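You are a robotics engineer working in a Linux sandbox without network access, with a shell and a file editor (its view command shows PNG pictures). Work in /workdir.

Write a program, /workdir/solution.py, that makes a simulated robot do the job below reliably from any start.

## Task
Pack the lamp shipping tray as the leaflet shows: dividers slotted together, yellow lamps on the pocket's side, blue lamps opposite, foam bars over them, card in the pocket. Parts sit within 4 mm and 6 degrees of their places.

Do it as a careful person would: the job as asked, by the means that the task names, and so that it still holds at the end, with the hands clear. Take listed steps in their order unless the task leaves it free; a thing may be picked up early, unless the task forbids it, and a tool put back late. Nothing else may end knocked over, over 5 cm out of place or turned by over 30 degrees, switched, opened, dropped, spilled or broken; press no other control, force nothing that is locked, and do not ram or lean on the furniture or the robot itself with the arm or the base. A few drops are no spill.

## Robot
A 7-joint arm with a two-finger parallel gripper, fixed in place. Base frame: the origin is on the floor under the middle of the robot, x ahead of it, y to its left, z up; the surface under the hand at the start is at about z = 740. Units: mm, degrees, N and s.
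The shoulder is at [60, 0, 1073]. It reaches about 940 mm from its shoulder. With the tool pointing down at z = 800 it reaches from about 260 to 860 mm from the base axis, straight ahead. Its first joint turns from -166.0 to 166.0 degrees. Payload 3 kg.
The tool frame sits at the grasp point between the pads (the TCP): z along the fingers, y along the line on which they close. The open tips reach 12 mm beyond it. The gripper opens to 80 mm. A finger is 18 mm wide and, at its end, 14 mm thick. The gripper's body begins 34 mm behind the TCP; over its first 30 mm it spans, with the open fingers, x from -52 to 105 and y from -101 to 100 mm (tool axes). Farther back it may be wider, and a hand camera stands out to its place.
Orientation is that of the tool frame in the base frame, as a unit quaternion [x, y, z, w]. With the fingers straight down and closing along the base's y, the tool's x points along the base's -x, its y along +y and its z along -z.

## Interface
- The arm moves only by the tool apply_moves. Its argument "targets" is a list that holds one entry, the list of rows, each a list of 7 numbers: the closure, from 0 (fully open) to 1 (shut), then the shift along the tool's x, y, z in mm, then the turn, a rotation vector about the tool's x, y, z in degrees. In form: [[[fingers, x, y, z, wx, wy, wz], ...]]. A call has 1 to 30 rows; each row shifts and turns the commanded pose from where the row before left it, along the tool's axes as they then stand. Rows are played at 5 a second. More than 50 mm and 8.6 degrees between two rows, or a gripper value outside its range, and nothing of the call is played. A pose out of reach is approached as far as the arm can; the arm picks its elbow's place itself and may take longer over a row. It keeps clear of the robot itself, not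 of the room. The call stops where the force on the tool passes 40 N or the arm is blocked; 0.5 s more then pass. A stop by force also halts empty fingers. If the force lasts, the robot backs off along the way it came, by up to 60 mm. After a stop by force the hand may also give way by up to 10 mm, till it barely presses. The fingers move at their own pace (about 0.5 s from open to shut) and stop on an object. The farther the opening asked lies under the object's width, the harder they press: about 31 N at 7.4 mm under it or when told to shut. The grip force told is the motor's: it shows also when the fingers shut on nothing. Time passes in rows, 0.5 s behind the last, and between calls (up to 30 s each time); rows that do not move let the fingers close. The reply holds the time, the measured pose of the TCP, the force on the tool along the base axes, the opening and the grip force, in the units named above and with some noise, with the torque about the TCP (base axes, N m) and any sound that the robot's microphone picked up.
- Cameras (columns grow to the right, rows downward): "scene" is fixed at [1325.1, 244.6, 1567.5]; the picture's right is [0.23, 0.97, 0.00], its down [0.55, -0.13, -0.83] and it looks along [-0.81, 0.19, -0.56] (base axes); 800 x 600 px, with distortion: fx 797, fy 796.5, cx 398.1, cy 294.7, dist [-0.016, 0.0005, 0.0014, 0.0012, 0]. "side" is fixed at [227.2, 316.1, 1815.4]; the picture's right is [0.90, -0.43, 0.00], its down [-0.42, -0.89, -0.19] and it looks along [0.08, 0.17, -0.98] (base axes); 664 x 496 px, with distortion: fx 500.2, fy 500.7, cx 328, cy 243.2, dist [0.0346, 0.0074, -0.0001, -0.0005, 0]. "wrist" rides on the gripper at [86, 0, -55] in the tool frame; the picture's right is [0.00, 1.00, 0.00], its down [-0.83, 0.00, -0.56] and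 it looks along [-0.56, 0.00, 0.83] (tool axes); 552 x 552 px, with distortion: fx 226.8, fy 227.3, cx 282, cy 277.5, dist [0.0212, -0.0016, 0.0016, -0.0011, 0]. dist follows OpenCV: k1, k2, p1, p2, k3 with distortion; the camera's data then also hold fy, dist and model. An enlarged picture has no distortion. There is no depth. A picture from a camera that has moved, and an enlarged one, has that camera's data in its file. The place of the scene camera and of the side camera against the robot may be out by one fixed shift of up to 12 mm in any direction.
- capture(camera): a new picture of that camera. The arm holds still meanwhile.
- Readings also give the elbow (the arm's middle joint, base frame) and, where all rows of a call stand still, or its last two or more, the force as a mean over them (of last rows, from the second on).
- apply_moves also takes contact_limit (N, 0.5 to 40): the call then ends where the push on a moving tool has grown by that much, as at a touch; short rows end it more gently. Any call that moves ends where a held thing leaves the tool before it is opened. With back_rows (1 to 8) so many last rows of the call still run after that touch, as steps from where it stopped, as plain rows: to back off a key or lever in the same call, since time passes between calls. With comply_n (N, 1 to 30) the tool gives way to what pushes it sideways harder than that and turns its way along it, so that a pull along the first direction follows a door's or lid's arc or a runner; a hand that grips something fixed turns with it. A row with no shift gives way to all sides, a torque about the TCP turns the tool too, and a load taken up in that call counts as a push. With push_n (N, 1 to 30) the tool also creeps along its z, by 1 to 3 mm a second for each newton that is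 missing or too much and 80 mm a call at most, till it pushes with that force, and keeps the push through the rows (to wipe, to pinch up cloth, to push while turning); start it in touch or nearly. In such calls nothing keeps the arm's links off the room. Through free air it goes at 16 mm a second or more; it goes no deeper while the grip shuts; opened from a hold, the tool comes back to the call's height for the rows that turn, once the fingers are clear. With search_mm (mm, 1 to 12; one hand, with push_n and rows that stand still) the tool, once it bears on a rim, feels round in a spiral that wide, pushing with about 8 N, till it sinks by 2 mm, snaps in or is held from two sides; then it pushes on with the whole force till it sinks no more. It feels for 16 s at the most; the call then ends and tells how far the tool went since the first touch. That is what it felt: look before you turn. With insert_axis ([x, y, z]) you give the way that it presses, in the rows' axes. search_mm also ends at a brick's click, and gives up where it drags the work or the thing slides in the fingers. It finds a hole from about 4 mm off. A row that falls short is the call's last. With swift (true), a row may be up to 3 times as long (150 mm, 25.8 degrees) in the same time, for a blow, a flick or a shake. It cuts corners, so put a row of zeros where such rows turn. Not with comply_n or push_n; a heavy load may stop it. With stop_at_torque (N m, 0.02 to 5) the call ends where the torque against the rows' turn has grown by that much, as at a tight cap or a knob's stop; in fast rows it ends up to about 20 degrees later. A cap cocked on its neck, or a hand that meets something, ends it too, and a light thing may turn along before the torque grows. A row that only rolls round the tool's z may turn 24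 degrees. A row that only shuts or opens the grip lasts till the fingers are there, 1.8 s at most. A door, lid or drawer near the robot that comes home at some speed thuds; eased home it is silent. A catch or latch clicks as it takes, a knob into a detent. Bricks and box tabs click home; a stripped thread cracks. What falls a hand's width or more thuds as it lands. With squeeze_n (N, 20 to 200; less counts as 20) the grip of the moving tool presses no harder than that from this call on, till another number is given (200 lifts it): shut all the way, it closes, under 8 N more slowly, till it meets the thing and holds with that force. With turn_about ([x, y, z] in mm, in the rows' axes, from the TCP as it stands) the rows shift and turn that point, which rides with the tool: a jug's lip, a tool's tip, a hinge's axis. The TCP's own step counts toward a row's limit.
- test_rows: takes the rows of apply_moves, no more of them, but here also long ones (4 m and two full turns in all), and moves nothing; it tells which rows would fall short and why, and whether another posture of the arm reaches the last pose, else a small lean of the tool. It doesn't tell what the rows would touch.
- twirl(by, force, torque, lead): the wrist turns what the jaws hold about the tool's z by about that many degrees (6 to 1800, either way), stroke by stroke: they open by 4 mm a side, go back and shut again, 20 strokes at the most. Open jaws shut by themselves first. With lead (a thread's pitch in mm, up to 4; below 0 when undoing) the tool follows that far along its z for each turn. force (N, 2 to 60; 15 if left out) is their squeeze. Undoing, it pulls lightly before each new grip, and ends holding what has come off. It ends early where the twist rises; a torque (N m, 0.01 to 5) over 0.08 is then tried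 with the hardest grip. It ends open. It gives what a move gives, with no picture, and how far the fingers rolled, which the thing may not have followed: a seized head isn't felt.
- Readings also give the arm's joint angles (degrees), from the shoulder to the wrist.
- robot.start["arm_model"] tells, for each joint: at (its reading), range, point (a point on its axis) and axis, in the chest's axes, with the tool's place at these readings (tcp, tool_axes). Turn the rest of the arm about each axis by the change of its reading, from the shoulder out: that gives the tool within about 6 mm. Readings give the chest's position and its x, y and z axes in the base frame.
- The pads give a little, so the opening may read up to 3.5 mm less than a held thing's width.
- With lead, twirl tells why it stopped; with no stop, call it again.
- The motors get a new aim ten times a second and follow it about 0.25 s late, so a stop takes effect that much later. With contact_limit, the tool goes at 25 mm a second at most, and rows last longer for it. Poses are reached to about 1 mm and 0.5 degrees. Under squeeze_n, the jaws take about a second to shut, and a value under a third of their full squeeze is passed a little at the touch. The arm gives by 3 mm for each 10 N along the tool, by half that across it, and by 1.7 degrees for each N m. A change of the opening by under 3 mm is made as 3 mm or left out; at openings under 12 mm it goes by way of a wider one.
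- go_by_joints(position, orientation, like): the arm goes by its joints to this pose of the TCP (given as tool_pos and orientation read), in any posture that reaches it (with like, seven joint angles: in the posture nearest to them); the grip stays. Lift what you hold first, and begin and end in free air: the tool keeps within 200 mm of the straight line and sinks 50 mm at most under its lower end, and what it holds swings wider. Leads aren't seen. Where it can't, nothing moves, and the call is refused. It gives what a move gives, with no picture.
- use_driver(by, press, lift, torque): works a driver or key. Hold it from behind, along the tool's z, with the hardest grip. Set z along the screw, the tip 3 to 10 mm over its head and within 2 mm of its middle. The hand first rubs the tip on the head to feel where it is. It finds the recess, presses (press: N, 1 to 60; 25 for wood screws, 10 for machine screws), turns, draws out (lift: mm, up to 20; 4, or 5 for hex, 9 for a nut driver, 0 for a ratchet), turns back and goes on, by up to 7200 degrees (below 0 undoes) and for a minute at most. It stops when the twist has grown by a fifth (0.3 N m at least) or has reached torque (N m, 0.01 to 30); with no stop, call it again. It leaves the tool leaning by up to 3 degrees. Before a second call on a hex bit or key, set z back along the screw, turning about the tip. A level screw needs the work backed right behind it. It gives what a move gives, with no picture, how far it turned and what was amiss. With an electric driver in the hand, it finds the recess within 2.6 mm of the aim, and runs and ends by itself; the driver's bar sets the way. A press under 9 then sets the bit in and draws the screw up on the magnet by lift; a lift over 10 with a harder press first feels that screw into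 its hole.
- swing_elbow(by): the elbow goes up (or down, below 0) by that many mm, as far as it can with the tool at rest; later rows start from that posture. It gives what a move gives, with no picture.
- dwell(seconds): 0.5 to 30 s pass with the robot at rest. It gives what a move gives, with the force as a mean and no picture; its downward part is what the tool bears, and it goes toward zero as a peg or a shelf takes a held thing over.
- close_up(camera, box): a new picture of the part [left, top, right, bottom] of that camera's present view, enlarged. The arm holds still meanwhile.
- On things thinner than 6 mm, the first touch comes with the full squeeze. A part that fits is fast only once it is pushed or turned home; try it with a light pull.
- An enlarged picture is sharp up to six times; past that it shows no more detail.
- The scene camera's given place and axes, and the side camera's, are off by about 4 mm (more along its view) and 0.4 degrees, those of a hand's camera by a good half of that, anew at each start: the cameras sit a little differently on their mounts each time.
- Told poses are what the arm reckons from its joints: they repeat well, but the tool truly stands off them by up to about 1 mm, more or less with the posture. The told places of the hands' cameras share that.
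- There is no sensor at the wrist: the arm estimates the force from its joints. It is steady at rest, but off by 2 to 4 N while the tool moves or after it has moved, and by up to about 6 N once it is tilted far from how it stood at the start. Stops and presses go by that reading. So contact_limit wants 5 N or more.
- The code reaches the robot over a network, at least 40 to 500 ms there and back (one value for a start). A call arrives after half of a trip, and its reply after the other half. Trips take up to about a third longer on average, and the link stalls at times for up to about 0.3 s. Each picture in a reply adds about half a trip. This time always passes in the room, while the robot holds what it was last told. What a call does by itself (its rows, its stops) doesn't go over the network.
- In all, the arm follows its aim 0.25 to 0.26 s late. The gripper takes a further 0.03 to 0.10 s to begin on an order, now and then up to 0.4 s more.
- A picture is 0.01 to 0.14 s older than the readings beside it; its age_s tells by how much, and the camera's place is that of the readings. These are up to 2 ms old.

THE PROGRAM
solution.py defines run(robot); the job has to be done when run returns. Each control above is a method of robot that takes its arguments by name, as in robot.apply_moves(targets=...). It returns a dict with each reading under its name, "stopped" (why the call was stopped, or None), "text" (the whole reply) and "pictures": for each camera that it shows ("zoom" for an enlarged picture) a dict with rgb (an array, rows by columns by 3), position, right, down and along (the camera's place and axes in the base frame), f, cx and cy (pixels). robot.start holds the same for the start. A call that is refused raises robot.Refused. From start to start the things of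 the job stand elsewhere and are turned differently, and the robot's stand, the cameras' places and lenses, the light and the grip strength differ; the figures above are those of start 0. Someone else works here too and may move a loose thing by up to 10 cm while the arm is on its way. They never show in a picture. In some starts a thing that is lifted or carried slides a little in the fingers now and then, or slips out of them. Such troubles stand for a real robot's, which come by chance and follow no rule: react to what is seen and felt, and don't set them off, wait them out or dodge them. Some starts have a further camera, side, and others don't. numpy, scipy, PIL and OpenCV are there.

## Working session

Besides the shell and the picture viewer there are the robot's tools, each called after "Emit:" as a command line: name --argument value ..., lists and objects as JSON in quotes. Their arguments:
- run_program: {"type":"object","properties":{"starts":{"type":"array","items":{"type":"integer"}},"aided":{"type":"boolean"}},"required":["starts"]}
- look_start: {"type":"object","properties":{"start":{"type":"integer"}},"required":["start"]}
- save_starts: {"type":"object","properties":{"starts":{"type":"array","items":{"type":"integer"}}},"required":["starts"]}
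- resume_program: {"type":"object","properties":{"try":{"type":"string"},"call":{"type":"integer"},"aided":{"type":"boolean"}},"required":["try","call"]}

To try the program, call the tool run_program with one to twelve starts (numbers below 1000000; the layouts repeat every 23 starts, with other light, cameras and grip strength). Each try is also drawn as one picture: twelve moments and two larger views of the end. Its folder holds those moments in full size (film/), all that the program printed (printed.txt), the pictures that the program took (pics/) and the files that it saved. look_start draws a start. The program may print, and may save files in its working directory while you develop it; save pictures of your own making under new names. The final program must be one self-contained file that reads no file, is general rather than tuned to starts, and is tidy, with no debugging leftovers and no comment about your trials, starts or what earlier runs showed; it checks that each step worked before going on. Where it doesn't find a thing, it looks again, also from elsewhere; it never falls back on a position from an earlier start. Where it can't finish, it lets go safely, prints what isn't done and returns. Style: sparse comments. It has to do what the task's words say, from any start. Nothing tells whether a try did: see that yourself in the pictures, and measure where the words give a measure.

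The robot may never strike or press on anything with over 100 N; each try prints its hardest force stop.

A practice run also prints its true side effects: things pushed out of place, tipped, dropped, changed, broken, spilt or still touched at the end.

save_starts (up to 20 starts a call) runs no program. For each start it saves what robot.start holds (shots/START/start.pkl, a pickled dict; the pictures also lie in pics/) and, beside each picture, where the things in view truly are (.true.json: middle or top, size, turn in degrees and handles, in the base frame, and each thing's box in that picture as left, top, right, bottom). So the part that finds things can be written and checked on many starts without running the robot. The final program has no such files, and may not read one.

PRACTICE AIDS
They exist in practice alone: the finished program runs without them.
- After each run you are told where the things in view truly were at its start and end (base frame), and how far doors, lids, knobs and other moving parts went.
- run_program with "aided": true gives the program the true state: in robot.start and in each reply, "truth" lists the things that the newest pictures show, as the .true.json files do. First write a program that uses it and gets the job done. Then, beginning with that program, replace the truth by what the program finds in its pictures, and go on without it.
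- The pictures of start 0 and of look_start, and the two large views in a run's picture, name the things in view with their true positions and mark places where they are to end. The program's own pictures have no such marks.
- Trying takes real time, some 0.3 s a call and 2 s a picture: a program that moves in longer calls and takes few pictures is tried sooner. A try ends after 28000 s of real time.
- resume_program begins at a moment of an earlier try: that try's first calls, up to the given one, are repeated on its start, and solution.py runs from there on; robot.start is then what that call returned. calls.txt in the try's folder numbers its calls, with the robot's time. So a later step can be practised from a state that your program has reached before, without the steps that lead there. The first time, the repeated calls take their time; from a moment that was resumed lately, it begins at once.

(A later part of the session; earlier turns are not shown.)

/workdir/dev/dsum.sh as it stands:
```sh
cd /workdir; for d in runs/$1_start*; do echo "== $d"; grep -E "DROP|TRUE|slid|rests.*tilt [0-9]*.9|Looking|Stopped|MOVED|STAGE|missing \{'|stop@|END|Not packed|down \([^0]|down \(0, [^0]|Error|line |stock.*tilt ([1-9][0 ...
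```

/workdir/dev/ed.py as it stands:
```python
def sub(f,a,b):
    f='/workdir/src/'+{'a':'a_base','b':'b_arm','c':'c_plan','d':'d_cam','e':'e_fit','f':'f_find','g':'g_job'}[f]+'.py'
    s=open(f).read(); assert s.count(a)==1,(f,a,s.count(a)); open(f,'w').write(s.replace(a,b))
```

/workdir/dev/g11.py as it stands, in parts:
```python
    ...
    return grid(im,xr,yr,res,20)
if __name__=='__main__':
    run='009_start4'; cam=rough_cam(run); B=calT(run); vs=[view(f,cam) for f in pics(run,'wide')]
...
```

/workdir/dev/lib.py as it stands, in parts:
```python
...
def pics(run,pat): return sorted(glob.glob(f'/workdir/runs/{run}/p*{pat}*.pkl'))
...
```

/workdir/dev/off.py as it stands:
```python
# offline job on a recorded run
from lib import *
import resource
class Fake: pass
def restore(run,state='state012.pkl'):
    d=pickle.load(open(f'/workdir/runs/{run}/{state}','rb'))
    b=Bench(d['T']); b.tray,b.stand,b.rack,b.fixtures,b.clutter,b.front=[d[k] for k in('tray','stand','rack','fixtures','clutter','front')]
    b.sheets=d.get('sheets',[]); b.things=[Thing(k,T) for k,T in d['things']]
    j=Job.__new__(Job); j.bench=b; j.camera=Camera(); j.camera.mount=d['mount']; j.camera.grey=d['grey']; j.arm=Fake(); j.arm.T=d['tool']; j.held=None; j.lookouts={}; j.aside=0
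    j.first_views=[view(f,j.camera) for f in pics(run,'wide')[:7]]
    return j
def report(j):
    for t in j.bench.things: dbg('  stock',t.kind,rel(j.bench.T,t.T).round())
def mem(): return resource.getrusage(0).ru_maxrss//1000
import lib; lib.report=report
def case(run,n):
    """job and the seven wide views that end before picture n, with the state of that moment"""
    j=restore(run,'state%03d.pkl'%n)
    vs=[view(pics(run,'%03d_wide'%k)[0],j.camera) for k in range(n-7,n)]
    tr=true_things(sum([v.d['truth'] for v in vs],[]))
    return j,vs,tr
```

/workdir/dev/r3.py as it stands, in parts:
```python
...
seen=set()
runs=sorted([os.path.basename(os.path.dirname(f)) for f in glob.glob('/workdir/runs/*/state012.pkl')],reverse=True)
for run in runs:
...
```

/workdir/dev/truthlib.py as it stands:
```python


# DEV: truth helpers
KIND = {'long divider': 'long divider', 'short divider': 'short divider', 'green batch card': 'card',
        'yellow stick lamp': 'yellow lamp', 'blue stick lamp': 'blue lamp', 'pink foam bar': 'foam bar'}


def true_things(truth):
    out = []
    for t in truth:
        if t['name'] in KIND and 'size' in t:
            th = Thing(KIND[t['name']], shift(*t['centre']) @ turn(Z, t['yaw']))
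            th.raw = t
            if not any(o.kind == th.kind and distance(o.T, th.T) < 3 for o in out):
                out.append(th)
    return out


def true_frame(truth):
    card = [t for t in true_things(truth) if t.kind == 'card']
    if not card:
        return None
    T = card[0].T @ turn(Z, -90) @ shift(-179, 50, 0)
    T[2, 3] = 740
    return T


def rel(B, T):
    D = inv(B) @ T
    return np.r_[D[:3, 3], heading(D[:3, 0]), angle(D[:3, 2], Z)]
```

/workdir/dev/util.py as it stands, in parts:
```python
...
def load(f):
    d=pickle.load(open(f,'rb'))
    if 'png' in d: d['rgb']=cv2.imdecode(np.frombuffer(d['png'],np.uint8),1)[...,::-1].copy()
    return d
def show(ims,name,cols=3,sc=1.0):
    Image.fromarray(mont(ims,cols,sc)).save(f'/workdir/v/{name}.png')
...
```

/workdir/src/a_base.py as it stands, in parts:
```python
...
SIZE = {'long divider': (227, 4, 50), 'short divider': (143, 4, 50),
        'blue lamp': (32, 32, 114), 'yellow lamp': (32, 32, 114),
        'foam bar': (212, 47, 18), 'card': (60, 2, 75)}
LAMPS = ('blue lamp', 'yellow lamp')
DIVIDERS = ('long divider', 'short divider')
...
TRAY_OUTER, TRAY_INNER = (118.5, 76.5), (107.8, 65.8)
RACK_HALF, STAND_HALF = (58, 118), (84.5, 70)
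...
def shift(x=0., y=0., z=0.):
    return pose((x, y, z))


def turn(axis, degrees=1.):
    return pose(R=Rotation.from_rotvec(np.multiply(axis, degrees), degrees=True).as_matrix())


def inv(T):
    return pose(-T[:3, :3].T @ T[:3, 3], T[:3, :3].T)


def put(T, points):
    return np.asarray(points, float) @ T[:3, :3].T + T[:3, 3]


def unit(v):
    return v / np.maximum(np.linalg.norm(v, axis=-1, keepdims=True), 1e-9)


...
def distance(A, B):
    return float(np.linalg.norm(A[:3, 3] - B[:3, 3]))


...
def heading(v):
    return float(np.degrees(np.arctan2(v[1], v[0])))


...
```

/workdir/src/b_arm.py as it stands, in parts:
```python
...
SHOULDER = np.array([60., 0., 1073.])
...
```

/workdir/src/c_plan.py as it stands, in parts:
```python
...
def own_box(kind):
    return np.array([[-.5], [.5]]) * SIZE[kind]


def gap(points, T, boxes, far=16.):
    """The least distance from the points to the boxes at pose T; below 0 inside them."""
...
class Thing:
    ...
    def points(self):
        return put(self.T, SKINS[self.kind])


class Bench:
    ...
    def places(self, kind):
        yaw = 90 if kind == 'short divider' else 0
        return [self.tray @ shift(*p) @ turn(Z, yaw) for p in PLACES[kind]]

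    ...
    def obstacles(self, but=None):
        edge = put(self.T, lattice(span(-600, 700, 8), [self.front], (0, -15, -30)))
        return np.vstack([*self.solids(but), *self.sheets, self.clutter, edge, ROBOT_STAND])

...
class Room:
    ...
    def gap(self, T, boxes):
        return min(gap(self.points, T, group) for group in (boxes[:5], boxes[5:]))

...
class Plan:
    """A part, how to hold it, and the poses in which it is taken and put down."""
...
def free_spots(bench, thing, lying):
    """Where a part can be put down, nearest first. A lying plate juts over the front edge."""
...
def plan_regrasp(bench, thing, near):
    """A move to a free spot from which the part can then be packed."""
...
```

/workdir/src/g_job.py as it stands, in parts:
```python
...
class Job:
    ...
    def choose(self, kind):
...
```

Emit:
run_program --starts '[23,25,27,38]' --aided true

```text
start 23: the program ran to its end; ended at 542 s after 295 calls; force stops 0; side effects: none; picture: runs/026_start23/film.png
truly, at the start (base frame, mm): long divider middle [669.0, 552.0, 765.0], turned 88.0 degrees; short divider middle [532.0, 570.0, 771.0], turned 90.0 degrees; short divider middle [565.0, 570.0, 771.0], turned 90.0 degrees; short divider middle [598.0, 570.0, 771.0], turned 90.0 degrees; green batch card middle [499.0, 570.0, 783.0], turned 90.0 degrees; yellow stick lamp middle [148.0, 733.0, 797.0], turned -103.0 degrees; yellow stick lamp middle [-9.0, 763.0, 797.0], turned -6.0 degrees; yellow stick lamp middle [129.0, 386.0, 797.0], turned 116.0 degrees; yellow stick lamp middle [81.0, 758.0, 797.0], turned 162.0 degrees; pink foam bar middle [291.0, 392.0, 749.0], turned 175.0 degrees; blue stick lamp middle [-35.0, 566.0, 797.0], turned 39.0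 degrees; blue stick lamp middle [-19.0, 675.0, 797.0], turned 0.0 degrees; blue stick lamp middle [52.0, 601.0, 805.0], turned 0.0 degrees; blue stick lamp middle [-34.0, 439.0, 797.0], turned -53.0 degrees; pink foam bar middle [341.0, 483.0, 749.0], turned -1.0 degrees; remote middle [727.0, 435.0, 748.0], turned -3.0 degrees
truly, at the end (base frame, mm): long divider middle [669.0, 552.0, 765.0], turned 88.0 degrees; short divider middle [532.0, 570.0, 771.0], turned 90.0 degrees; short divider middle [565.0, 570.0, 771.0], turned 90.0 degrees; short divider middle [598.0, 570.0, 771.0], turned 90.0 degrees; green batch card middle [499.0, 570.0, 783.0], turned 90.0 degrees; yellow stick lamp middle [148.0, 733.0, 797.0], turned -103.0 degrees; yellow stick lamp middle [-9.0, 763.0, 797.0], turned -6.0 degrees; yellow stick lamp middle [129.0, 386.0, 797.0], turned 116.0 degrees; yellow stick lamp middle [81.0, 758.0, 797.0], turned 162.0 degrees; pink foam bar middle [291.0, 392.0, 749.0], turned 175.0 degrees; blue stick lamp middle [-35.0, 566.0, 797.0], turned 39.0 degrees; blue stick lamp middle [241.0, 655.0, 803.0], turned -2.0 degrees; blue stick lamp middle [265.0, 604.0, 790.0], turned 62.0 degrees; blue stick lamp middle [-34.0, 439.0, 797.0], turned -53.0 degrees; pink foam bar middle [341.0, 483.0, 749.0], turned -1.0 degrees; lamp shipping tray middle [321.0, 616.0, 775.0], turned 0.0 degrees

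start 25: the program ran to its end; ended at 881 s after 421 calls; force stops 0; side effects: none; picture: runs/026_start25/film.png
truly, at the start (base frame, mm): long divider middle [632.0, 236.0, 765.0], turned 42.0 degrees; short divider middle [496.0, 310.0, 771.0], turned 45.0 degrees; short divider middle [520.0, 286.0, 771.0], turned 45.0 degrees; short divider middle [543.0, 263.0, 771.0], turned 45.0 degrees; green batch card middle [473.0, 333.0, 783.0], turned 45.0 degrees; yellow stick lamp middle [138.0, 537.0, 805.0], turned -45.0 degrees; yellow stick lamp middle [-10.0, 585.0, 797.0], turned 142.0 degrees; yellow stick lamp middle [226.0, 624.0, 805.0], turned -45.0 degrees; yellow stick lamp middle [24.0, 523.0, 797.0], turned -13.0 degrees; pink foam bar middle [163.0, 409.0, 749.0], turned -46.0 degrees; blue stick lamp middle [175.0, 488.0, 797.0], turned 83.0 degrees; blue stick lamp middle [283.0, 817.0, 797.0], turned -99.0 degrees; blue stick lamp middle [365.0, 702.0, 797.0], turned -51.0 degrees; blue stick lamp middle [96.0, 716.0, 797.0], turned 176.0 degrees; pink foam bar middle [312.0, 370.0, 749.0], turned -42.0 degrees; lamp shipping tray middle [379.0, 492.0, 775.0], turned -45.0 degrees
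truly, at the end (base frame, mm): long divider middle [632.0, 236.0, 765.0], turned 42.0 degrees; short divider middle [496.0, 310.0, 771.0], turned 45.0 degrees; short divider middle [520.0, 286.0, 771.0], turned 45.0 degrees; short divider middle [543.0, 263.0, 771.0], turned 45.0 degrees; green batch card middle [473.0, 333.0, 783.0], turned 45.0 degrees; yellow stick lamp middle [138.0, 537.0, 805.0], turned -45.0 degrees; yellow stick lamp middle [-10.0, 585.0, 797.0], turned 142.0 degrees; yellow stick lamp middle [226.0, 624.0, 805.0], turned -45.0 degrees; yellow stick lamp middle [24.0, 523.0, 797.0], turned -13.0 degrees; pink foam bar middle [163.0, 409.0, 749.0], turned -46.0 degrees; blue stick lamp middle [426.0, 499.0, 803.0], turned 82.0 degrees; blue stick lamp middle [464.0, 462.0, 803.0], turned -8.0 degrees; blue stick lamp middle [348.0, 575.0, 803.0], turned -51.0 degrees; blue stick lamp middle [192.0, 625.0, 790.0], turned -180.0 degrees; pink foam bar middle [312.0, 370.0, 749.0], turned -42.0 degrees; light switch rocker middle [838.0, 625.0, 1193.0], turned to 7.0 degrees (shut -7.0, open 7.0)
truly, parts that move: light switch rocker turns from -7 (shut) to 7 (open) degrees: 7 at the start, 7 to 7 on the way, 7 at the end

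start 27: the program ran to its end; ended at 817 s after 450 calls; force stops 0; side effects: none; picture: runs/026_start27/film.png
truly, at the start (base frame, mm): long divider middle [811.0, 218.0, 765.0], turned 46.0 degrees; short divider middle [673.0, 274.0, 771.0], turned 45.0 degrees; short divider middle [697.0, 251.0, 771.0], turned 45.0 degrees; short divider middle [720.0, 228.0, 771.0], turned 45.0 degrees; green batch card middle [650.0, 298.0, 783.0], turned 45.0 degrees; yellow stick lamp middle [540.0, 740.0, 797.0], turned -166.0 degrees; yellow stick lamp middle [230.0, 635.0, 797.0], turned 69.0 degrees; yellow stick lamp middle [333.0, 441.0, 797.0], turned -175.0 degrees; yellow stick lamp middle [439.0, 748.0, 797.0], turned -106.0 degrees; pink foam bar middle [417.0, 291.0, 749.0], turned -41.0 degrees; blue stick lamp middle [220.0, 466.0, 797.0], turned -19.0 degrees; blue stick lamp middle [267.0, 422.0, 797.0], turned -153.0 degrees; blue stick lamp middle [419.0, 815.0, 797.0], turned 112.0 degrees; blue stick lamp middle [170.0, 539.0, 797.0], turned 116.0 degrees; pink foam bar middle [484.0, 339.0, 749.0], turned -49.0 degrees
truly, at the end (base frame, mm): long divider middle [811.0, 218.0, 765.0], turned 46.0 degrees; short divider middle [673.0, 274.0, 771.0], turned 45.0 degrees; short divider middle [697.0, 251.0, 771.0], turned 45.0 degrees; short divider middle [720.0, 228.0, 771.0], turned 45.0 degrees; green batch card middle [650.0, 298.0, 783.0], turned 45.0 degrees; yellow stick lamp middle [535.0, 756.0, 755.0], turned -97.0 degrees; yellow stick lamp middle [230.0, 635.0, 797.0], turned 69.0 degrees; yellow stick lamp middle [333.0, 441.0, 797.0], turned -175.0 degrees; yellow stick lamp middle [439.0, 748.0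, 797.0], turned -106.0 degrees; pink foam bar middle [417.0, 291.0, 749.0], turned -41.0 degrees; blue stick lamp middle [524.0, 540.0, 803.0], turned -19.0 degrees; blue stick lamp middle [639.0, 425.0, 803.0], turned -153.0 degrees; blue stick lamp middle [499.0, 814.0, 754.0], turned -106.0 degrees; blue stick lamp middle [563.0, 502.0, 803.0], turned 63.0 degrees; pink foam bar middle [484.0, 339.0, 749.0], turned -49.0 degrees; leaflet middle [776.0, 599.0, 873.0], turned -39.0 degrees

start 38: the program ran to its end; ended at 776 s after 424 calls; force stops 0; side effects: none; picture: runs/026_start38/film.png
truly, at the start (base frame, mm): long divider middle [690.0, 159.0, 765.0], turned 40.0 degrees; short divider middle [567.0, 239.0, 771.0], turned 45.0 degrees; short divider middle [590.0, 216.0, 771.0], turned 45.0 degrees; short divider middle [614.0, 192.0, 771.0], turned 45.0 degrees; green batch card middle [544.0, 262.0, 783.0], turned 45.0 degrees; yellow stick lamp middle [388.0, 667.0, 797.0], turned 67.0 degrees; yellow stick lamp middle [97.0, 475.0, 797.0], turned -6.0 degrees; yellow stick lamp middle [112.0, 577.0, 797.0], turned 55.0 degrees; yellow stick lamp middle [139.0, 642.0, 797.0], turned -154.0 degrees; pink foam bar middle [216.0, 329.0, 749.0], turned 127.0 degrees; blue stick lamp middle [213.0, 667.0, 797.0], turned -170.0 degrees; blue stick lamp middle [206.0, 556.0, 805.0], turned -45.0 degrees; blue stick lamp middle [400.0, 788.0, 797.0], turned -82.0 degrees; blue stick lamp middle [293.0, 644.0, 805.0], turned -45.0 degrees; pink foam bar middle [333.0, 325.0, 749.0], turned -45.0 degrees; lamp shipping tray middle [450.0, 422.0, 775.0], turned -45.0 degrees
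truly, at the end (base frame, mm): long divider middle [690.0, 159.0, 765.0], turned 40.0 degrees; short divider middle [567.0, 239.0, 771.0], turned 45.0 degrees; short divider middle [590.0, 216.0, 771.0], turned 45.0 degrees; short divider middle [614.0, 192.0, 771.0], turned 45.0 degrees; green batch card middle [544.0, 262.0, 783.0], turned 45.0 degrees; yellow stick lamp middle [384.0, 669.0, 797.0], turned 67.0 degrees; yellow stick lamp middle [97.0, 475.0, 797.0], turned -6.0 degrees; yellow stick lamp middle [112.0, 577.0, 797.0], turned 55.0 degrees; yellow stick lamp middle [139.0, 642.0, 797.0], turned -154.0 degrees; pink foam bar middle [216.0, 329.0, 749.0], turned 127.0 degrees; blue stick lamp middle [533.0, 390.0, 803.0], turned -170.0 degrees; blue stick lamp middle [420.0, 505.0, 803.0], turned -45.0 degrees; blue stick lamp middle [457.0, 466.0, 803.0], turned -36.0 degrees; blue stick lamp middle [402.0, 621.0, 754.0], turned -16.0 degrees; pink foam bar middle [333.0, 325.0, 749.0], turned -45.0 degrees
```

```bash
cd /workdir && sh dev/dsum.sh 026 130 200 | awk '{k=$0; gsub(/\[call.*/,"",k); if(!(k in s)||/DROP|==|END/){print; s[k]=1}}' | grep -v "TRUE card" | head -120
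```

```text
== runs/026_start23
DROP blue lamp row 6 at [-239. -11. 234.]
 stock blue lamp [-268. -15. 65. -0. 0.] err[-1.3 2.1 0. ] tilt 0/4
DROP blue lamp row 11 at [-34. 19. 235.]
 TRUE blue lamp [-54. -16. 50. 62.] 90
 stock blue lamp [-54. -16. 50. 158. 89.] err[0.5 0.3 0.4] tilt 89/90
Looking again: no blue lamp within reach
 stock blue lamp [ -54. -16. 51. -139. 89.] err[0.5 0.3 1. ] tilt 89/90
 stock blue lamp [ -54. -16. 50. -173. 89.] err[ 0.5 -0.2 0.4] tilt 89/90
 stock blue lamp [-54. -16. 50. 81. 89.] err[0.4 0.1 0.4] tilt 89/90
 stock blue lamp [ -54. -16. 50. -126. 89.] err[0.7 0.1 0.4] tilt 89/90
Not packed: 3 x blue lamp
END [call 295 p62 t542
== runs/026_start25
DROP blue lamp row 3 at [-159. 135. 209.]
DROP blue lamp row 10 at [-200. -18. 235.]
 TRUE blue lamp [-226. -42. 50. -135.] 89
 stock blue lamp [-227. -42. 50. 137. 90.] err[-1.2 0.6 0. ] tilt 90/89
DROP blue lamp row 3 at [-297. 159. 224.]
 stock blue lamp [-227. -42. 50. 136. 90.] err[-1.4 0.5 0. ] tilt 90/89
 stock blue lamp [-227. -42. 50. -43. 90.] err[-1.2 0.3 0. ] tilt 90/89
 stock blue lamp [-227. -42. 50. -43. 90.] err[-1.2 0.2 0. ] tilt 90/89
 stock blue lamp [-227. -42. 50. -43. 90.] err[-1.2 0.4 0. ] tilt 90/89
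 stock blue lamp [-227. -42. 50. -43. 90.] err[-1.1 0.3 0. ] tilt 90/89
 stock blue lamp [-227. -42. 50. 136. 90.] err[-1.1 0.4 0. ] tilt 90/89
Not packed: 1 x blue lamp
END [call 421 p86 t881
== runs/026_start27
DROP blue lamp row 10 at [-220. -106. 234.]
 TRUE blue lamp [-257. -89. 51. 160.] 90
 stock blue lamp [-258. -91. 50. 70. 90.] err[-1.1 -2.2 -1. ] tilt 90/90
DROP blue lamp row 4 at [-180. -233. 235.]
 stock blue lamp [-258. -91. 50. 70. 90.] err[-1.2 -2.1 -1. ] tilt 90/90
DROP blue lamp row 9 at [-325. 146. 240.]
 TRUE yellow lamp [-225. 194. 15. -52.] 89
 TRUE blue lamp [-292. 210. 14. -61.] 88
 stock blue lamp [-294. 205. 16. 34. 90.] err[-1.8 -4.5 2. ] tilt 90/88
 stock yellow lamp [-226. 194. 16. 36. 90.] err[-0.7 -0.1 1. ] tilt 90/89
blue lamp STAGE cost 75 G [ 0. 0. 32.] [ -0. -90. 0.] from [-258. -91. 50. 70. 90.] to [-340. -220. 57. 30. 0.] [call 234 p47 t387
 stock blue lamp [-293. 205. 16. 33. 90.] err[-1.5 -4.4 2. ] tilt 90/88
 stock yellow lamp [-226. 194. 16. 36. 90.] err[-0.4 -0.1 1. ] tilt 90/89
 stock blue lamp [-293. 205. 16. 33. 90.] err[-1.6 -4.7 2. ] tilt 90/88
 stock yellow lamp [-226. 194. 16. 35. 90.] err[-0.5 -0.1 1. ] tilt 90/89
 stock blue lamp [-294. 206. 16. 31. 90.] err[-2.2 -3.8 2. ] tilt 90/88
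 stock yellow lamp [-226. 194. 16. -145. 90.] err[-0.4 -0.2 1. ] tilt 90/89
 stock blue lamp [-294. 206. 16. 26. 90.] err[-2.3 -4.2 2. ] tilt 90/88
 stock yellow lamp [-226. 194. 16. -144. 90.] err[-0.9 -0.2 1. ] tilt 90/89
 stock blue lamp [-294. 206. 16. 29. 90.] err[-2.4 -3.4 2. ] tilt 90/88
 stock yellow lamp [-226. 194. 16. 35. 90.] err[-0.6 -0.2 1. ] tilt 90/89
END [call 450 p90 t817
== runs/026_start38
DROP blue lamp row 3 at [-267. 43. 226.]
 TRUE blue lamp [-264. 44. 65. 2.] 6
 stock blue lamp [-261. 42. 65. 45. 0.] err[ 3.2 -2. 0. ] tilt 0/6
DROP blue lamp row 9 at [-109. 39. 236.]
 TRUE blue lamp [-175. 105. 14. 29.] 88
 stock blue lamp [-174. 102. 16. 117. 90.] err[ 1.1 -2.8 2. ] tilt 90/88
DROP blue lamp row 3 at [-294. 220. 224.]
 stock blue lamp [-174. 102. 16. 117. 90.] err[ 1. -2.6 2. ] tilt 90/88
 stock blue lamp [-173. 102. 16. -63. 90.] err[ 1.2 -3. 2. ] tilt 90/88
 stock blue lamp [-174. 102. 16. 116. 90.] err[ 0.9 -2.9 2. ] tilt 90/88
 stock blue lamp [-174. 102. 16. -63. 90.] err[ 1. -3. 2.] tilt 90/88
 stock blue lamp [-173. 101. 16. 116. 90.] err[ 1.2 -3.1 2. ] tilt 90/88
 stock blue lamp [-174. 102. 16. 117. 90.] err[ 1.1 -2.5 2. ] tilt 90/88
END [call 424 p86 t776
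```

```bash
cd /workdir && for s in 25 27 38; do ls runs/026_start$s/state* | tr '\n' ' ' | sed 's/runs.026_start...//g'; echo; grep -E "^Looking|^blue|DROP" runs/026_start$s/printed.txt | cut -c1-150 | tail -12; done; cd dev; cat > r7.py <<'E'
from off import *
ims=[]
for run,k in (('026_start25',1),('026_start27',1),('026_start38',0)):
    ims.append(load(pics(run,'wide')[-7+k])['rgb'])
show(ims,'a',3,.9)
E
python3 r7.py
```

```text
state012.pkl state021.pkl state034.pkl state047.pkl state058.pkl state065.pkl state072.pkl state079.pkl state086.pkl state_end.pkl 
Looking again: dropped
blue lamp packs cost 5 G [ 0.  0. 32.] [-0.  0.  0.] from [-141. -151.   57.  -45.    0.] to [ 27.  33.  63. -45.   0.] [call 153 p34 t279 real 292 cp
blue lamp packs cost 21 G [ 0.  0. 32.] [-0. 30.  0.] from [-298.  159.   57.  -45.    0.] to [81. 33. 63. 15.  0.] [call 175 p38 t345 real 310 cpu 12
DROP blue lamp row 3 at [-297.  159.  224.]
Looking again: dropped
blue lamp packs cost 22 G [ 0.  0. 32.] [-0. 30.  0.] from [-299.  160.   57.  -75.    0.] to [81. 33. 63. 15.  0.] [call 224 p47 t411 real 396 cpu 15
Looking again: no blue lamp within reach
Looking again: no blue lamp within reach
Looking again: no blue lamp within reach
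Looking again: no blue lamp within reach
Looking again: no blue lamp within reach
Looking again: no blue lamp within reach
state012.pkl state021.pkl state034.pkl state047.pkl state062.pkl state069.pkl state076.pkl state083.pkl state090.pkl state_end.pkl 
blue lamp packs cost 9 G [ 0.  0. 32.] [ -0. -12.   0.] from [-180. -233.   57.  -75.    0.] to [ 81.  33.  63. -75.   0.] [call 163 p34 t264 real 303
blue lamp packs cost 102 G [ 0.  0. 38.] [ -0. -32.   0.] from [-350.  153.   57.  105.    0.] to [-27.  33.  63. 165.   0.] [call 185 p38 t325 real 3
DROP blue lamp row 9 at [-325.  146.  240.]
Looking again: dropped
blue lamp STAGE cost 75 G [ 0.  0. 32.] [ -0. -90.   0.] from [-258.  -91.   50.   70.   90.] to [-340. -220.   57.   30.    0.] [call 234 p47 t387 re
blue lamp packs cost 2 G [ 0.  0. 32.] [-0.  0.  0.] from [-341. -222.   57.   30.    0.] to [-27.  33.  63.  30.   0.] [call 256 p51 t454 real 475 cp
Looking again: no blue lamp within reach
Looking again: no blue lamp within reach
Looking again: no blue lamp within reach
Looking again: no blue lamp within reach
Looking again: no blue lamp within reach
Looking again: no blue lamp within reach
state012.pkl state021.pkl state034.pkl state047.pkl state058.pkl state065.pkl state072.pkl state079.pkl state086.pkl state_end.pkl 
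Looking again: dropped
blue lamp packs cost 0 G [ 0.  0. 32.] [-0.  0.  0.] from [-340.    2.   57.  -90.    0.] to [ 81.  33.  63. -90.   0.] [call 151 p34 t249 real 282 cp
blue lamp packs cost 20 G [ 0.  0. 32.] [-0. 30.  0.] from [-293.  219.   57.  -75.    0.] to [-27.  33.  63. -30.   0.] [call 172 p38 t312 real 299 c
DROP blue lamp row 3 at [-294.  220.  224.]
Looking again: dropped
blue lamp packs cost 20 G [ 0.  0. 32.] [-0. 30.  0.] from [-294.  218.   57.  -75.    0.] to [-27.  33.  63. -30.   0.] [call 220 p47 t367 real 382 c
Looking again: no blue lamp within reach
Looking again: no blue lamp within reach
Looking again: no blue lamp within reach
Looking again: no blue lamp within reach
Looking again: no blue lamp within reach
Looking again: no blue lamp within reach
```

View /workdir/v/a.png

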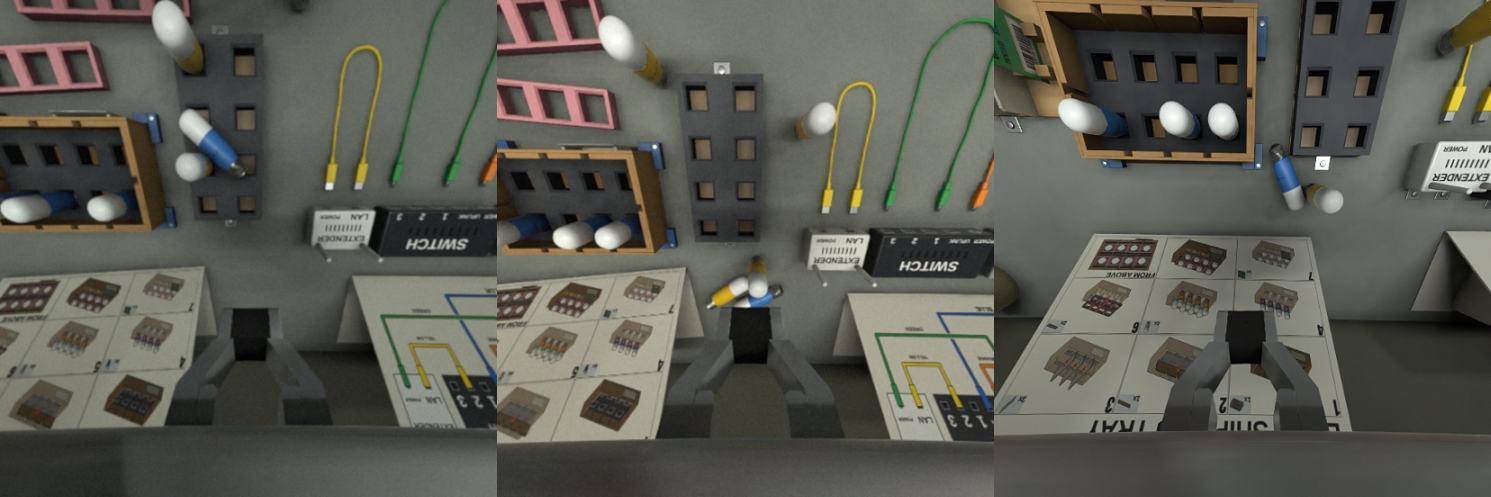

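```bash
cd /workdir/dev && cat > e4.py <<'E'
from ed import sub
sub('c', '''def free_spots(bench, thing, lying):
    """Where a part can be put down, nearest first. A lying plate juts over the front edge."""''', '''def free_spots(bench, thing, lying, avoid=None):
    """Where a part can be put down, nearest first. A lying plate juts over the front edge."""''')
sub('c', """    inside = [(bench.tray, TRAY_OUTER), (bench.rack, RACK_HALF)]
""", """    inside = [(bench.tray, TRAY_OUTER), (bench.rack, RACK_HALF)]
    if avoid:
        inside.append((shift(*avoid.T[:3, 3]), max(SIZE[thing.kind]) / 2 + 150))
""")
sub('c', '''def plan_regrasp(bench, thing, near):
    """A move to a free spot from which the part can then be packed."""''', '''def plan_regrasp(bench, thing, near, avoid=None):
    """A move to a free spot from which the part can then be packed, well away from a thing to avoid."""''')
sub('c', "for spot in free_spots(bench, thing, lying) if picks else ():", "for spot in free_spots(bench, thing, lying, avoid) if picks else ():")
sub('c', '''def plan_slide(bench, thing, near):''', '''def plan_clearing(bench, thing, near):
    """A move that takes a neighbouring part out of the hand's way."""
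    gaps = {other: gap(other.points(), thing.T, own_box(thing.kind)[None], 120)
            for kind in PLACES for other in bench.loose(kind) if other is not thing}
    plans = (plan_regrasp(bench, other, near, thing) for other in sorted(gaps, key=gaps.get) if gaps[other] < 120)
    return next(filter(None, plans), Plan())


def plan_slide(bench, thing, near):''')
sub('g', """        for thing in things:
            best = best or plan_slide(bench, thing, near)
""", """        for planner, thing in itertools.product((plan_clearing, plan_slide), things):
            best = best or planner(bench, thing, near)
""")
sub('g', """        plan = self.choose(kind)
""", """        plan = self.choose(kind)
        kind = plan.thing.kind
""")
sub('g', "TRIES_PER_PART = 9", "TRIES_PER_PART = 12")
E
python3 e4.py
cat > mc.py <<'E'
# Monte Carlo of fallen lamps
from off import *
import glob,os
def states():
    seen={}
    for f in sorted(glob.glob('/workdir/runs/*/state012.pkl'),reverse=True):
        run=os.path.basename(os.path.dirname(f)); lay=int(run.split('start')[1])%23
        seen.setdefault(lay,run)
    return seen
def simulate(j,th,log):
    b=j.bench
    for step in range(8):
        others=[t for t in b.loose(th.kind) if t is not th]
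        try:
            real=b.loose
            keep=[th]
            # only this lamp is asked for
            p=choose_one(j,th)
        except Trouble as e:
            return False
        log.append(('F' if p.final else 'S' if p.hold.slides else 'C' if p.thing is not th else 'R')+'%.0f'%p.cost)
        if p.final: return True
        p.thing.T=p.target
    return False
def choose_one(j,th):
    b=j.bench; cls=b.loose; first=[True]
    def loose(kind):
        if kind==th.kind and len(first)<3: first.append(1); return [th]
        return cls(kind)
    b.loose=loose
    try: return j.choose(th.kind)
    finally: del b.loose
def make(run,rng):
    j=restore(run); b=j.bench
    for kind in DIVIDERS:
        for t,P in zip([t for t in b.things if t.kind==kind],b.places(kind)): t.T=P
    order=[]
    for kind in LAMPS:
        ts=sorted([t for t in b.things if t.kind==kind],key=lambda t:distance(t.T,shift(*SHOULDER))); order+=list(zip(ts,b.places(kind)))
    k=rng.integers(len(order))
    for t,P in order[:k]: t.T=P
    th=order[k][0]; src=put(inv(b.T),th.T[:3,3]); obst=b.obstacles(th); obst=obst[obst[:,2]>b.top+6]
    for _ in range(300):
        a=rng.uniform(0,360); p=src[:2]+50*put(turn(Z,a),X)[:2]+rng.normal(0,25,2)-unit(src[:2])*rng.uniform(0,50)
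        onrack=all(abs(put(inv(b.rack),put(b.T,(*p,0)))[:2])<np.array(RACK_HALF)-5)
        T=b.T@shift(*p,50.5 if onrack else 16)@turn(Z,a)@turn(Y,90)
        if p[1]>b.front+20 and gap(obst,T,own_box(th.kind)[None]*.95)>0 and not all(abs(p)<np.add(TRAY_OUTER,10)) and not (p[1]>150 and abs(p[0]-20)<200):
            th.T=T; return j,th,src
    return None
if __name__=='__main__':
    S=states(); part=int(sys.argv[1]); seeds=eval(sys.argv[2])
    for seed in seeds[part::2]:
        rng=np.random.default_rng(seed); lay=seed%23; m=make(S[lay],rng)
        if not m: continue
        j,th,src=m; at=rel(j.bench.T,th.T).round(); hd=heading(put(inv(j.bench.T)@th.T,Z)-put(inv(j.bench.T)@th.T,0*Z)); log=[]; t=time.time(); d=np.linalg.norm((th.T[:3,3]-SHOULDER)[:2])
        ok=simulate(j,th,log)
        print(seed,'OK' if ok else 'FAIL',at[:3],'head %.0f'%hd,'dist %.0f'%d,' '.join(log),'%.0fs'%(time.time()-t),flush=True)
E
(timeout 550 python3 mc.py 0 "range(92)" > /tmp/o0 2>&1 & timeout 550 python3 mc.py 1 "range(92)" > /tmp/o1 2>&1; wait); cat /tmp/o0 /tmp/o1 | grep -c OK; cat /tmp/o0 /tmp/o1 | grep -v "OK.*dist [0-9]* \(R[0-9]* \)\?F[0-9]* [0-9]*s"
```

```text
21
0 FAIL [-184.  109.   16.] head 12 dist 733 C48 S35 54s
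10 FAIL [-69. 131.  16.] head 134 dist 814  3s
20 FAIL [-228.  157.   16.] head 166 dist 888  1s
1 FAIL [-238.  253.   16.] head 152 dist 870 C48 67s
3 FAIL [-244.  145.   16.] head 156 dist 868 C84 35s
7 FAIL [-190.   43.   50.] head -37 dist 800  10s
31 FAIL [  -7. -142.   16.] head -174 dist 540 C57 26s
33 FAIL [-301.   86.   16.] head -155 dist 829  2s
```

```bash
cd /workdir && ls && ls dev src && wc -l src/*.py && cat dev/mk.sh
```

```text
dev
pics
runs
shots
solution.py
src
start0
v
dev:
aided_job.py
base.py
cal1.py
cal2.py
col.py
drop.py
dsum.sh
e1.py
e2.py
e3.py
e4.py
ed.py
ex1.py
ex2.py
fit0.py
fix0.npy
g1.py
g10.py
g11.py
g12.py
g2.py
g3.py
g4.py
g5.py
g6.py
g7.py
g8.py
g9.py
lay.py
leaf.py
lib.py
m1.py
mc.py
mk.sh
mk_aided.sh
mkdrop.sh
mont.py
off.py
only1.py
p1.py
p2.py
p3.py
p4.py
p5.py
p6.py
plantest.py
q1.py
q10.py
q11.py
q2.py
q3.py
q4.py
q5.py
q6.py
q7.py
q8.py
q9.py
r1.py
r2.py
r3.py
r4.py
r5.py
r6.py
r7.py
sag.py
spy.py
sum.sh
t1.py
tr.py
truthlib.py
util.py

src:
a_base.py
b_arm.py
c_plan.py
d_cam.py
e_fit.py
f_find.py
g_job.py
  128 src/a_base.py
  107 src/b_arm.py
  454 src/c_plan.py
  186 src/d_cam.py
  311 src/e_fit.py
  243 src/f_find.py
  447 src/g_job.py
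 1876 total
cd /workdir
if [ "$1" = final ]; then cat src/*.py | grep -v '#D$' > solution.py; else cat src/*.py dev/truthlib.py dev/spy.py $2 > solution.py; fi
python3 -c "import ast;ast.parse(open('/workdir/solution.py').read())"; wc -l solution.py
```

```bash
cd /workdir && cat src/a_base.py src/b_arm.py
```

```text
"""Packs the lamp shipping tray in the leaflet's order. Units: mm, degrees, N."""
import collections
import copy
import functools
import itertools

import cv2
import numpy as np
from scipy.ndimage import binary_opening
from scipy.optimize import least_squares
from scipy.spatial import cKDTree
from scipy.spatial.transform import Rotation

X, Y, Z = np.eye(3)

# Length, thickness and height of each part as it sits in the tray.
SIZE = {'long divider': (227, 4, 50), 'short divider': (143, 4, 50),
        'blue lamp': (32, 32, 114), 'yellow lamp': (32, 32, 114),
        'foam bar': (212, 47, 18), 'card': (60, 2, 75)}
LAMPS = ('blue lamp', 'yellow lamp')
DIVIDERS = ('long divider', 'short divider')
PLATES = (*DIVIDERS, 'card')

# The tray's frame: origin on the bench under its middle, x along it, the pocket towards -y.
RIM = 70
TRAY_OUTER, TRAY_INNER = (118.5, 76.5), (107.8, 65.8)
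RACK_HALF, STAND_HALF = (58, 118), (84.5, 70)
GROOVES = (-54, 0, 54)
CELLS = (-81, -27, 27, 81)
PLACES = {'long divider': [(0, 0, 59)],
          'short divider': [(x, 0, 59) for x in GROOVES],
          'blue lamp': [(x, 33, 63) for x in CELLS],
          'yellow lamp': [(x, -33, 63) for x in CELLS],
          'foam bar': [(0, 33, 93), (0, -33, 93)],
          'card': [(-55, -78.4, 62.5)]}
# Heights over a part's place: from where it is felt down, below which it has entered, where it is let go.
ENTRY = {'long divider': 60, 'short divider': 60, 'blue lamp': 38, 'yellow lamp': 38, 'foam bar': 46, 'card': 52}
ENTERED = {'long divider': 31, 'short divider': 31, 'blue lamp': 12, 'yellow lamp': 12, 'foam bar': 36, 'card': 24}
DROP = {'foam bar': 3, 'card': 14}


class Trouble(Exception):
    """A step did not work; the job looks again and retries."""


# ---------------------------------------------------------------- geometry

def pose(p=(0, 0, 0), R=np.eye(3)):
    T = np.eye(4)
    T[:3, :3], T[:3, 3] = R, p
    return T


def shift(x=0., y=0., z=0.):
    return pose((x, y, z))


def turn(axis, degrees=1.):
    return pose(R=Rotation.from_rotvec(np.multiply(axis, degrees), degrees=True).as_matrix())


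def inv(T):
    return pose(-T[:3, :3].T @ T[:3, 3], T[:3, :3].T)


def put(T, points):
    return np.asarray(points, float) @ T[:3, :3].T + T[:3, 3]


def unit(v):
    return v / np.maximum(np.linalg.norm(v, axis=-1, keepdims=True), 1e-9)


def dot(u, v):
    return np.sum(u * v, axis=-1)


def wrap(degrees):
    return (degrees + 180) % 360 - 180


def raised(T, dz):
    return shift(z=dz) @ T


def moved(T, by):
    return shift(*by) @ T


def distance(A, B):
    return float(np.linalg.norm(A[:3, 3] - B[:3, 3]))


def angle(u, v):
    return float(np.degrees(np.arccos(np.clip(u @ v, -1, 1))))


def swung(T, u, v):
    """T turned about its own origin by the least turn that takes u to v."""
    return pose(T[:3, 3], turn(unit(np.cross(u, v)), angle(u, v))[:3, :3] @ T[:3, :3])


def heading(v):
    return float(np.degrees(np.arctan2(v[1], v[0])))


def rotvec(R):
    return Rotation.from_matrix(R).as_rotvec(degrees=True)


def lattice(*axes):
    return np.array(list(itertools.product(*axes)), float)


def span(a, b, step):
    return np.linspace(a, b, max(2, int(np.ceil(abs(b - a) / step)) + 1))


def corners(size):
    return lattice(*[(-s / 2, s / 2) for s in size])


FINGERS_DOWN = turn(X, 180)


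def fingers_down(azimuth, lean=0.):
    """The tool with its x towards the azimuth, then leant about the closing line."""
    return turn(Z, azimuth) @ FINGERS_DOWN @ turn(Y, lean)


# ---------------------------------------------------------------- the arm

SHOULDER = np.array([60., 0., 1073.])
UPPER_ARM, FOREARM, WRIST_OFFSET, WRIST_TO_TCP = 326.6, 392.8, 88., 207.
FOREARM_BEND = np.radians(12.13)
REACH = 715.
ROLLS = np.radians(np.arange(-200., 111., 2.))


def posture(T):
    """The elbow-up posture for a tool pose, or None if it is out of reach."""
    x, y, z, p = T[:3].T
    out = np.sin(ROLLS)[:, None] * y - np.cos(ROLLS)[:, None] * x
    wrist = p - WRIST_TO_TCP * z - WRIST_OFFSET * out
    d = wrist - SHOULDER
    stretch = np.linalg.norm(d, axis=1)
    s = np.minimum(stretch, UPPER_ARM + FOREARM)
    pitch = np.arccos(d[:, 2] / stretch) + FOREARM_BEND + np.arccos(
        np.clip((s * s + FOREARM ** 2 - UPPER_ARM ** 2) / (2 * s * FOREARM), -1, 1))
    ahead = unit(d * [1, 1, 0])
    forearm = np.sin(pitch)[:, None] * ahead + np.cos(pitch)[:, None] * Z
    hinge = np.cross(out, z)
    skew = abs(dot(hinge, forearm))
    side = np.cross(Z, ahead)
    twist = np.degrees(np.arctan2(dot(np.cross(side, hinge), forearm), dot(hinge, side)))
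    bend = np.degrees(np.arctan2(np.cross(hinge, forearm) @ z, forearm @ z))
    bent = (skew < .03) & (abs(twist) < 140) & (bend > 5) & (bend < 170)
    straight = (skew < .14) & (abs(twist) < 40) & (abs(bend) < 24)  # a small swing of the elbow does the rest
    able = (bent | straight) & (stretch > 250) & (stretch < REACH) & (d[:, 0] > -400)
    if not able.any():
        return None
    k = np.argmin(np.where(able, abs(twist) + 200 * skew, np.inf))
    return dict(twist=twist[k], bend=bend[k], roll=np.degrees(ROLLS[k]), stretch=stretch[k],
                wrist=wrist[k], forearm=forearm[k])


def lean_and_azimuth(T):
    z = T[:3, 2]
    lean = unit(np.cross(-Z, z)) * angle(-Z, z)
    return lean, heading((turn(-lean) @ T)[:3, 0])


def blend(A, B, step=45., swing=8., ease=False):
    """Poses from A to B in a straight line, turning the way that the last joint allows."""
    (lean_a, az_a), (lean_b, az_b) = lean_and_azimuth(A), lean_and_azimuth(B)
    sweep = wrap(az_b - az_a)
    if abs(sweep) > 15:
        rest_a, rest_b = (heading(T[:3, 3] - SHOULDER) + 225 for T in (A, B))
        sweep = wrap(az_b - rest_b) - wrap(az_a - rest_a) + wrap(rest_b - rest_a)
    n = int(max(1, np.ceil(distance(A, B) / step),
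                np.ceil(np.hypot(sweep, np.linalg.norm(lean_b - lean_a)) / swing)))
    weights = np.r_[.25, .6, np.ones(n - 1), .6, .25] if ease and n > 1 else np.ones(n)
    return [shift(*(A[:3, 3] + t * (B[:3, 3] - A[:3, 3])))
            @ turn(lean_a + t * (lean_b - lean_a)) @ fingers_down(az_a + t * sweep)
            for t in np.cumsum(weights) / weights.sum()]


class Arm:
    def __init__(self, robot):
        self.robot = robot
        self.closure = 0.
        self.read(robot.start)

    def read(self, reply):
        self.T = pose(reply['tool_pos'], Rotation.from_quat(reply['orientation']).as_matrix())
        self.width, self.squeeze = reply['grip_width'], reply['grip_force']
        self.joints = reply['joint angles']
        self.force = np.array(reply['wrist_force'])
        return reply['stopped']

    def play(self, rows, **options):
        """Plays rows of shift and turn; returns why they stopped early, or None."""
        for k in range(0, len(rows), 30):
            part = [[self.closure, *map(float, row)] for row in rows[k:k + 30]]
            stopped = self.read(self.robot.apply_moves(targets=[part], **options))
            if stopped:
                return stopped
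        return None

    def follow(self, poses, **options):
        steps = [inv(A) @ B for A, B in zip([self.T] + poses, poses)]
        return self.play([np.r_[S[:3, 3], rotvec(S[:3, :3])] for S in steps], **options)

    def move(self, goal, step=45., **options):
        return self.follow(blend(self.T, goal, step), **options)

    def feel(self, goal, limit=8., step=4.):
        """A slow move that ends at a touch; tells whether it touched."""
        return self.move(goal, step, contact_limit=limit) is not None

    def settle(self, goal, within=.4):
        for _ in range(3):
            error = rotvec((inv(self.T) @ goal)[:3, :3])
            if distance(self.T, goal) < within and np.linalg.norm(error) < .7 * within:
                break
            if self.move(goal):
                break

    def grip(self, width):
        self.closure = float(np.clip(1 - width / 80, 0, 1))
        return self.play([np.zeros(6)] * 2)

    def lift_elbow(self):
        if abs(self.joints[2]) > 30 and abs(self.joints[1]) > 12:
            self.read(self.robot.swing_elbow(by=200))
```

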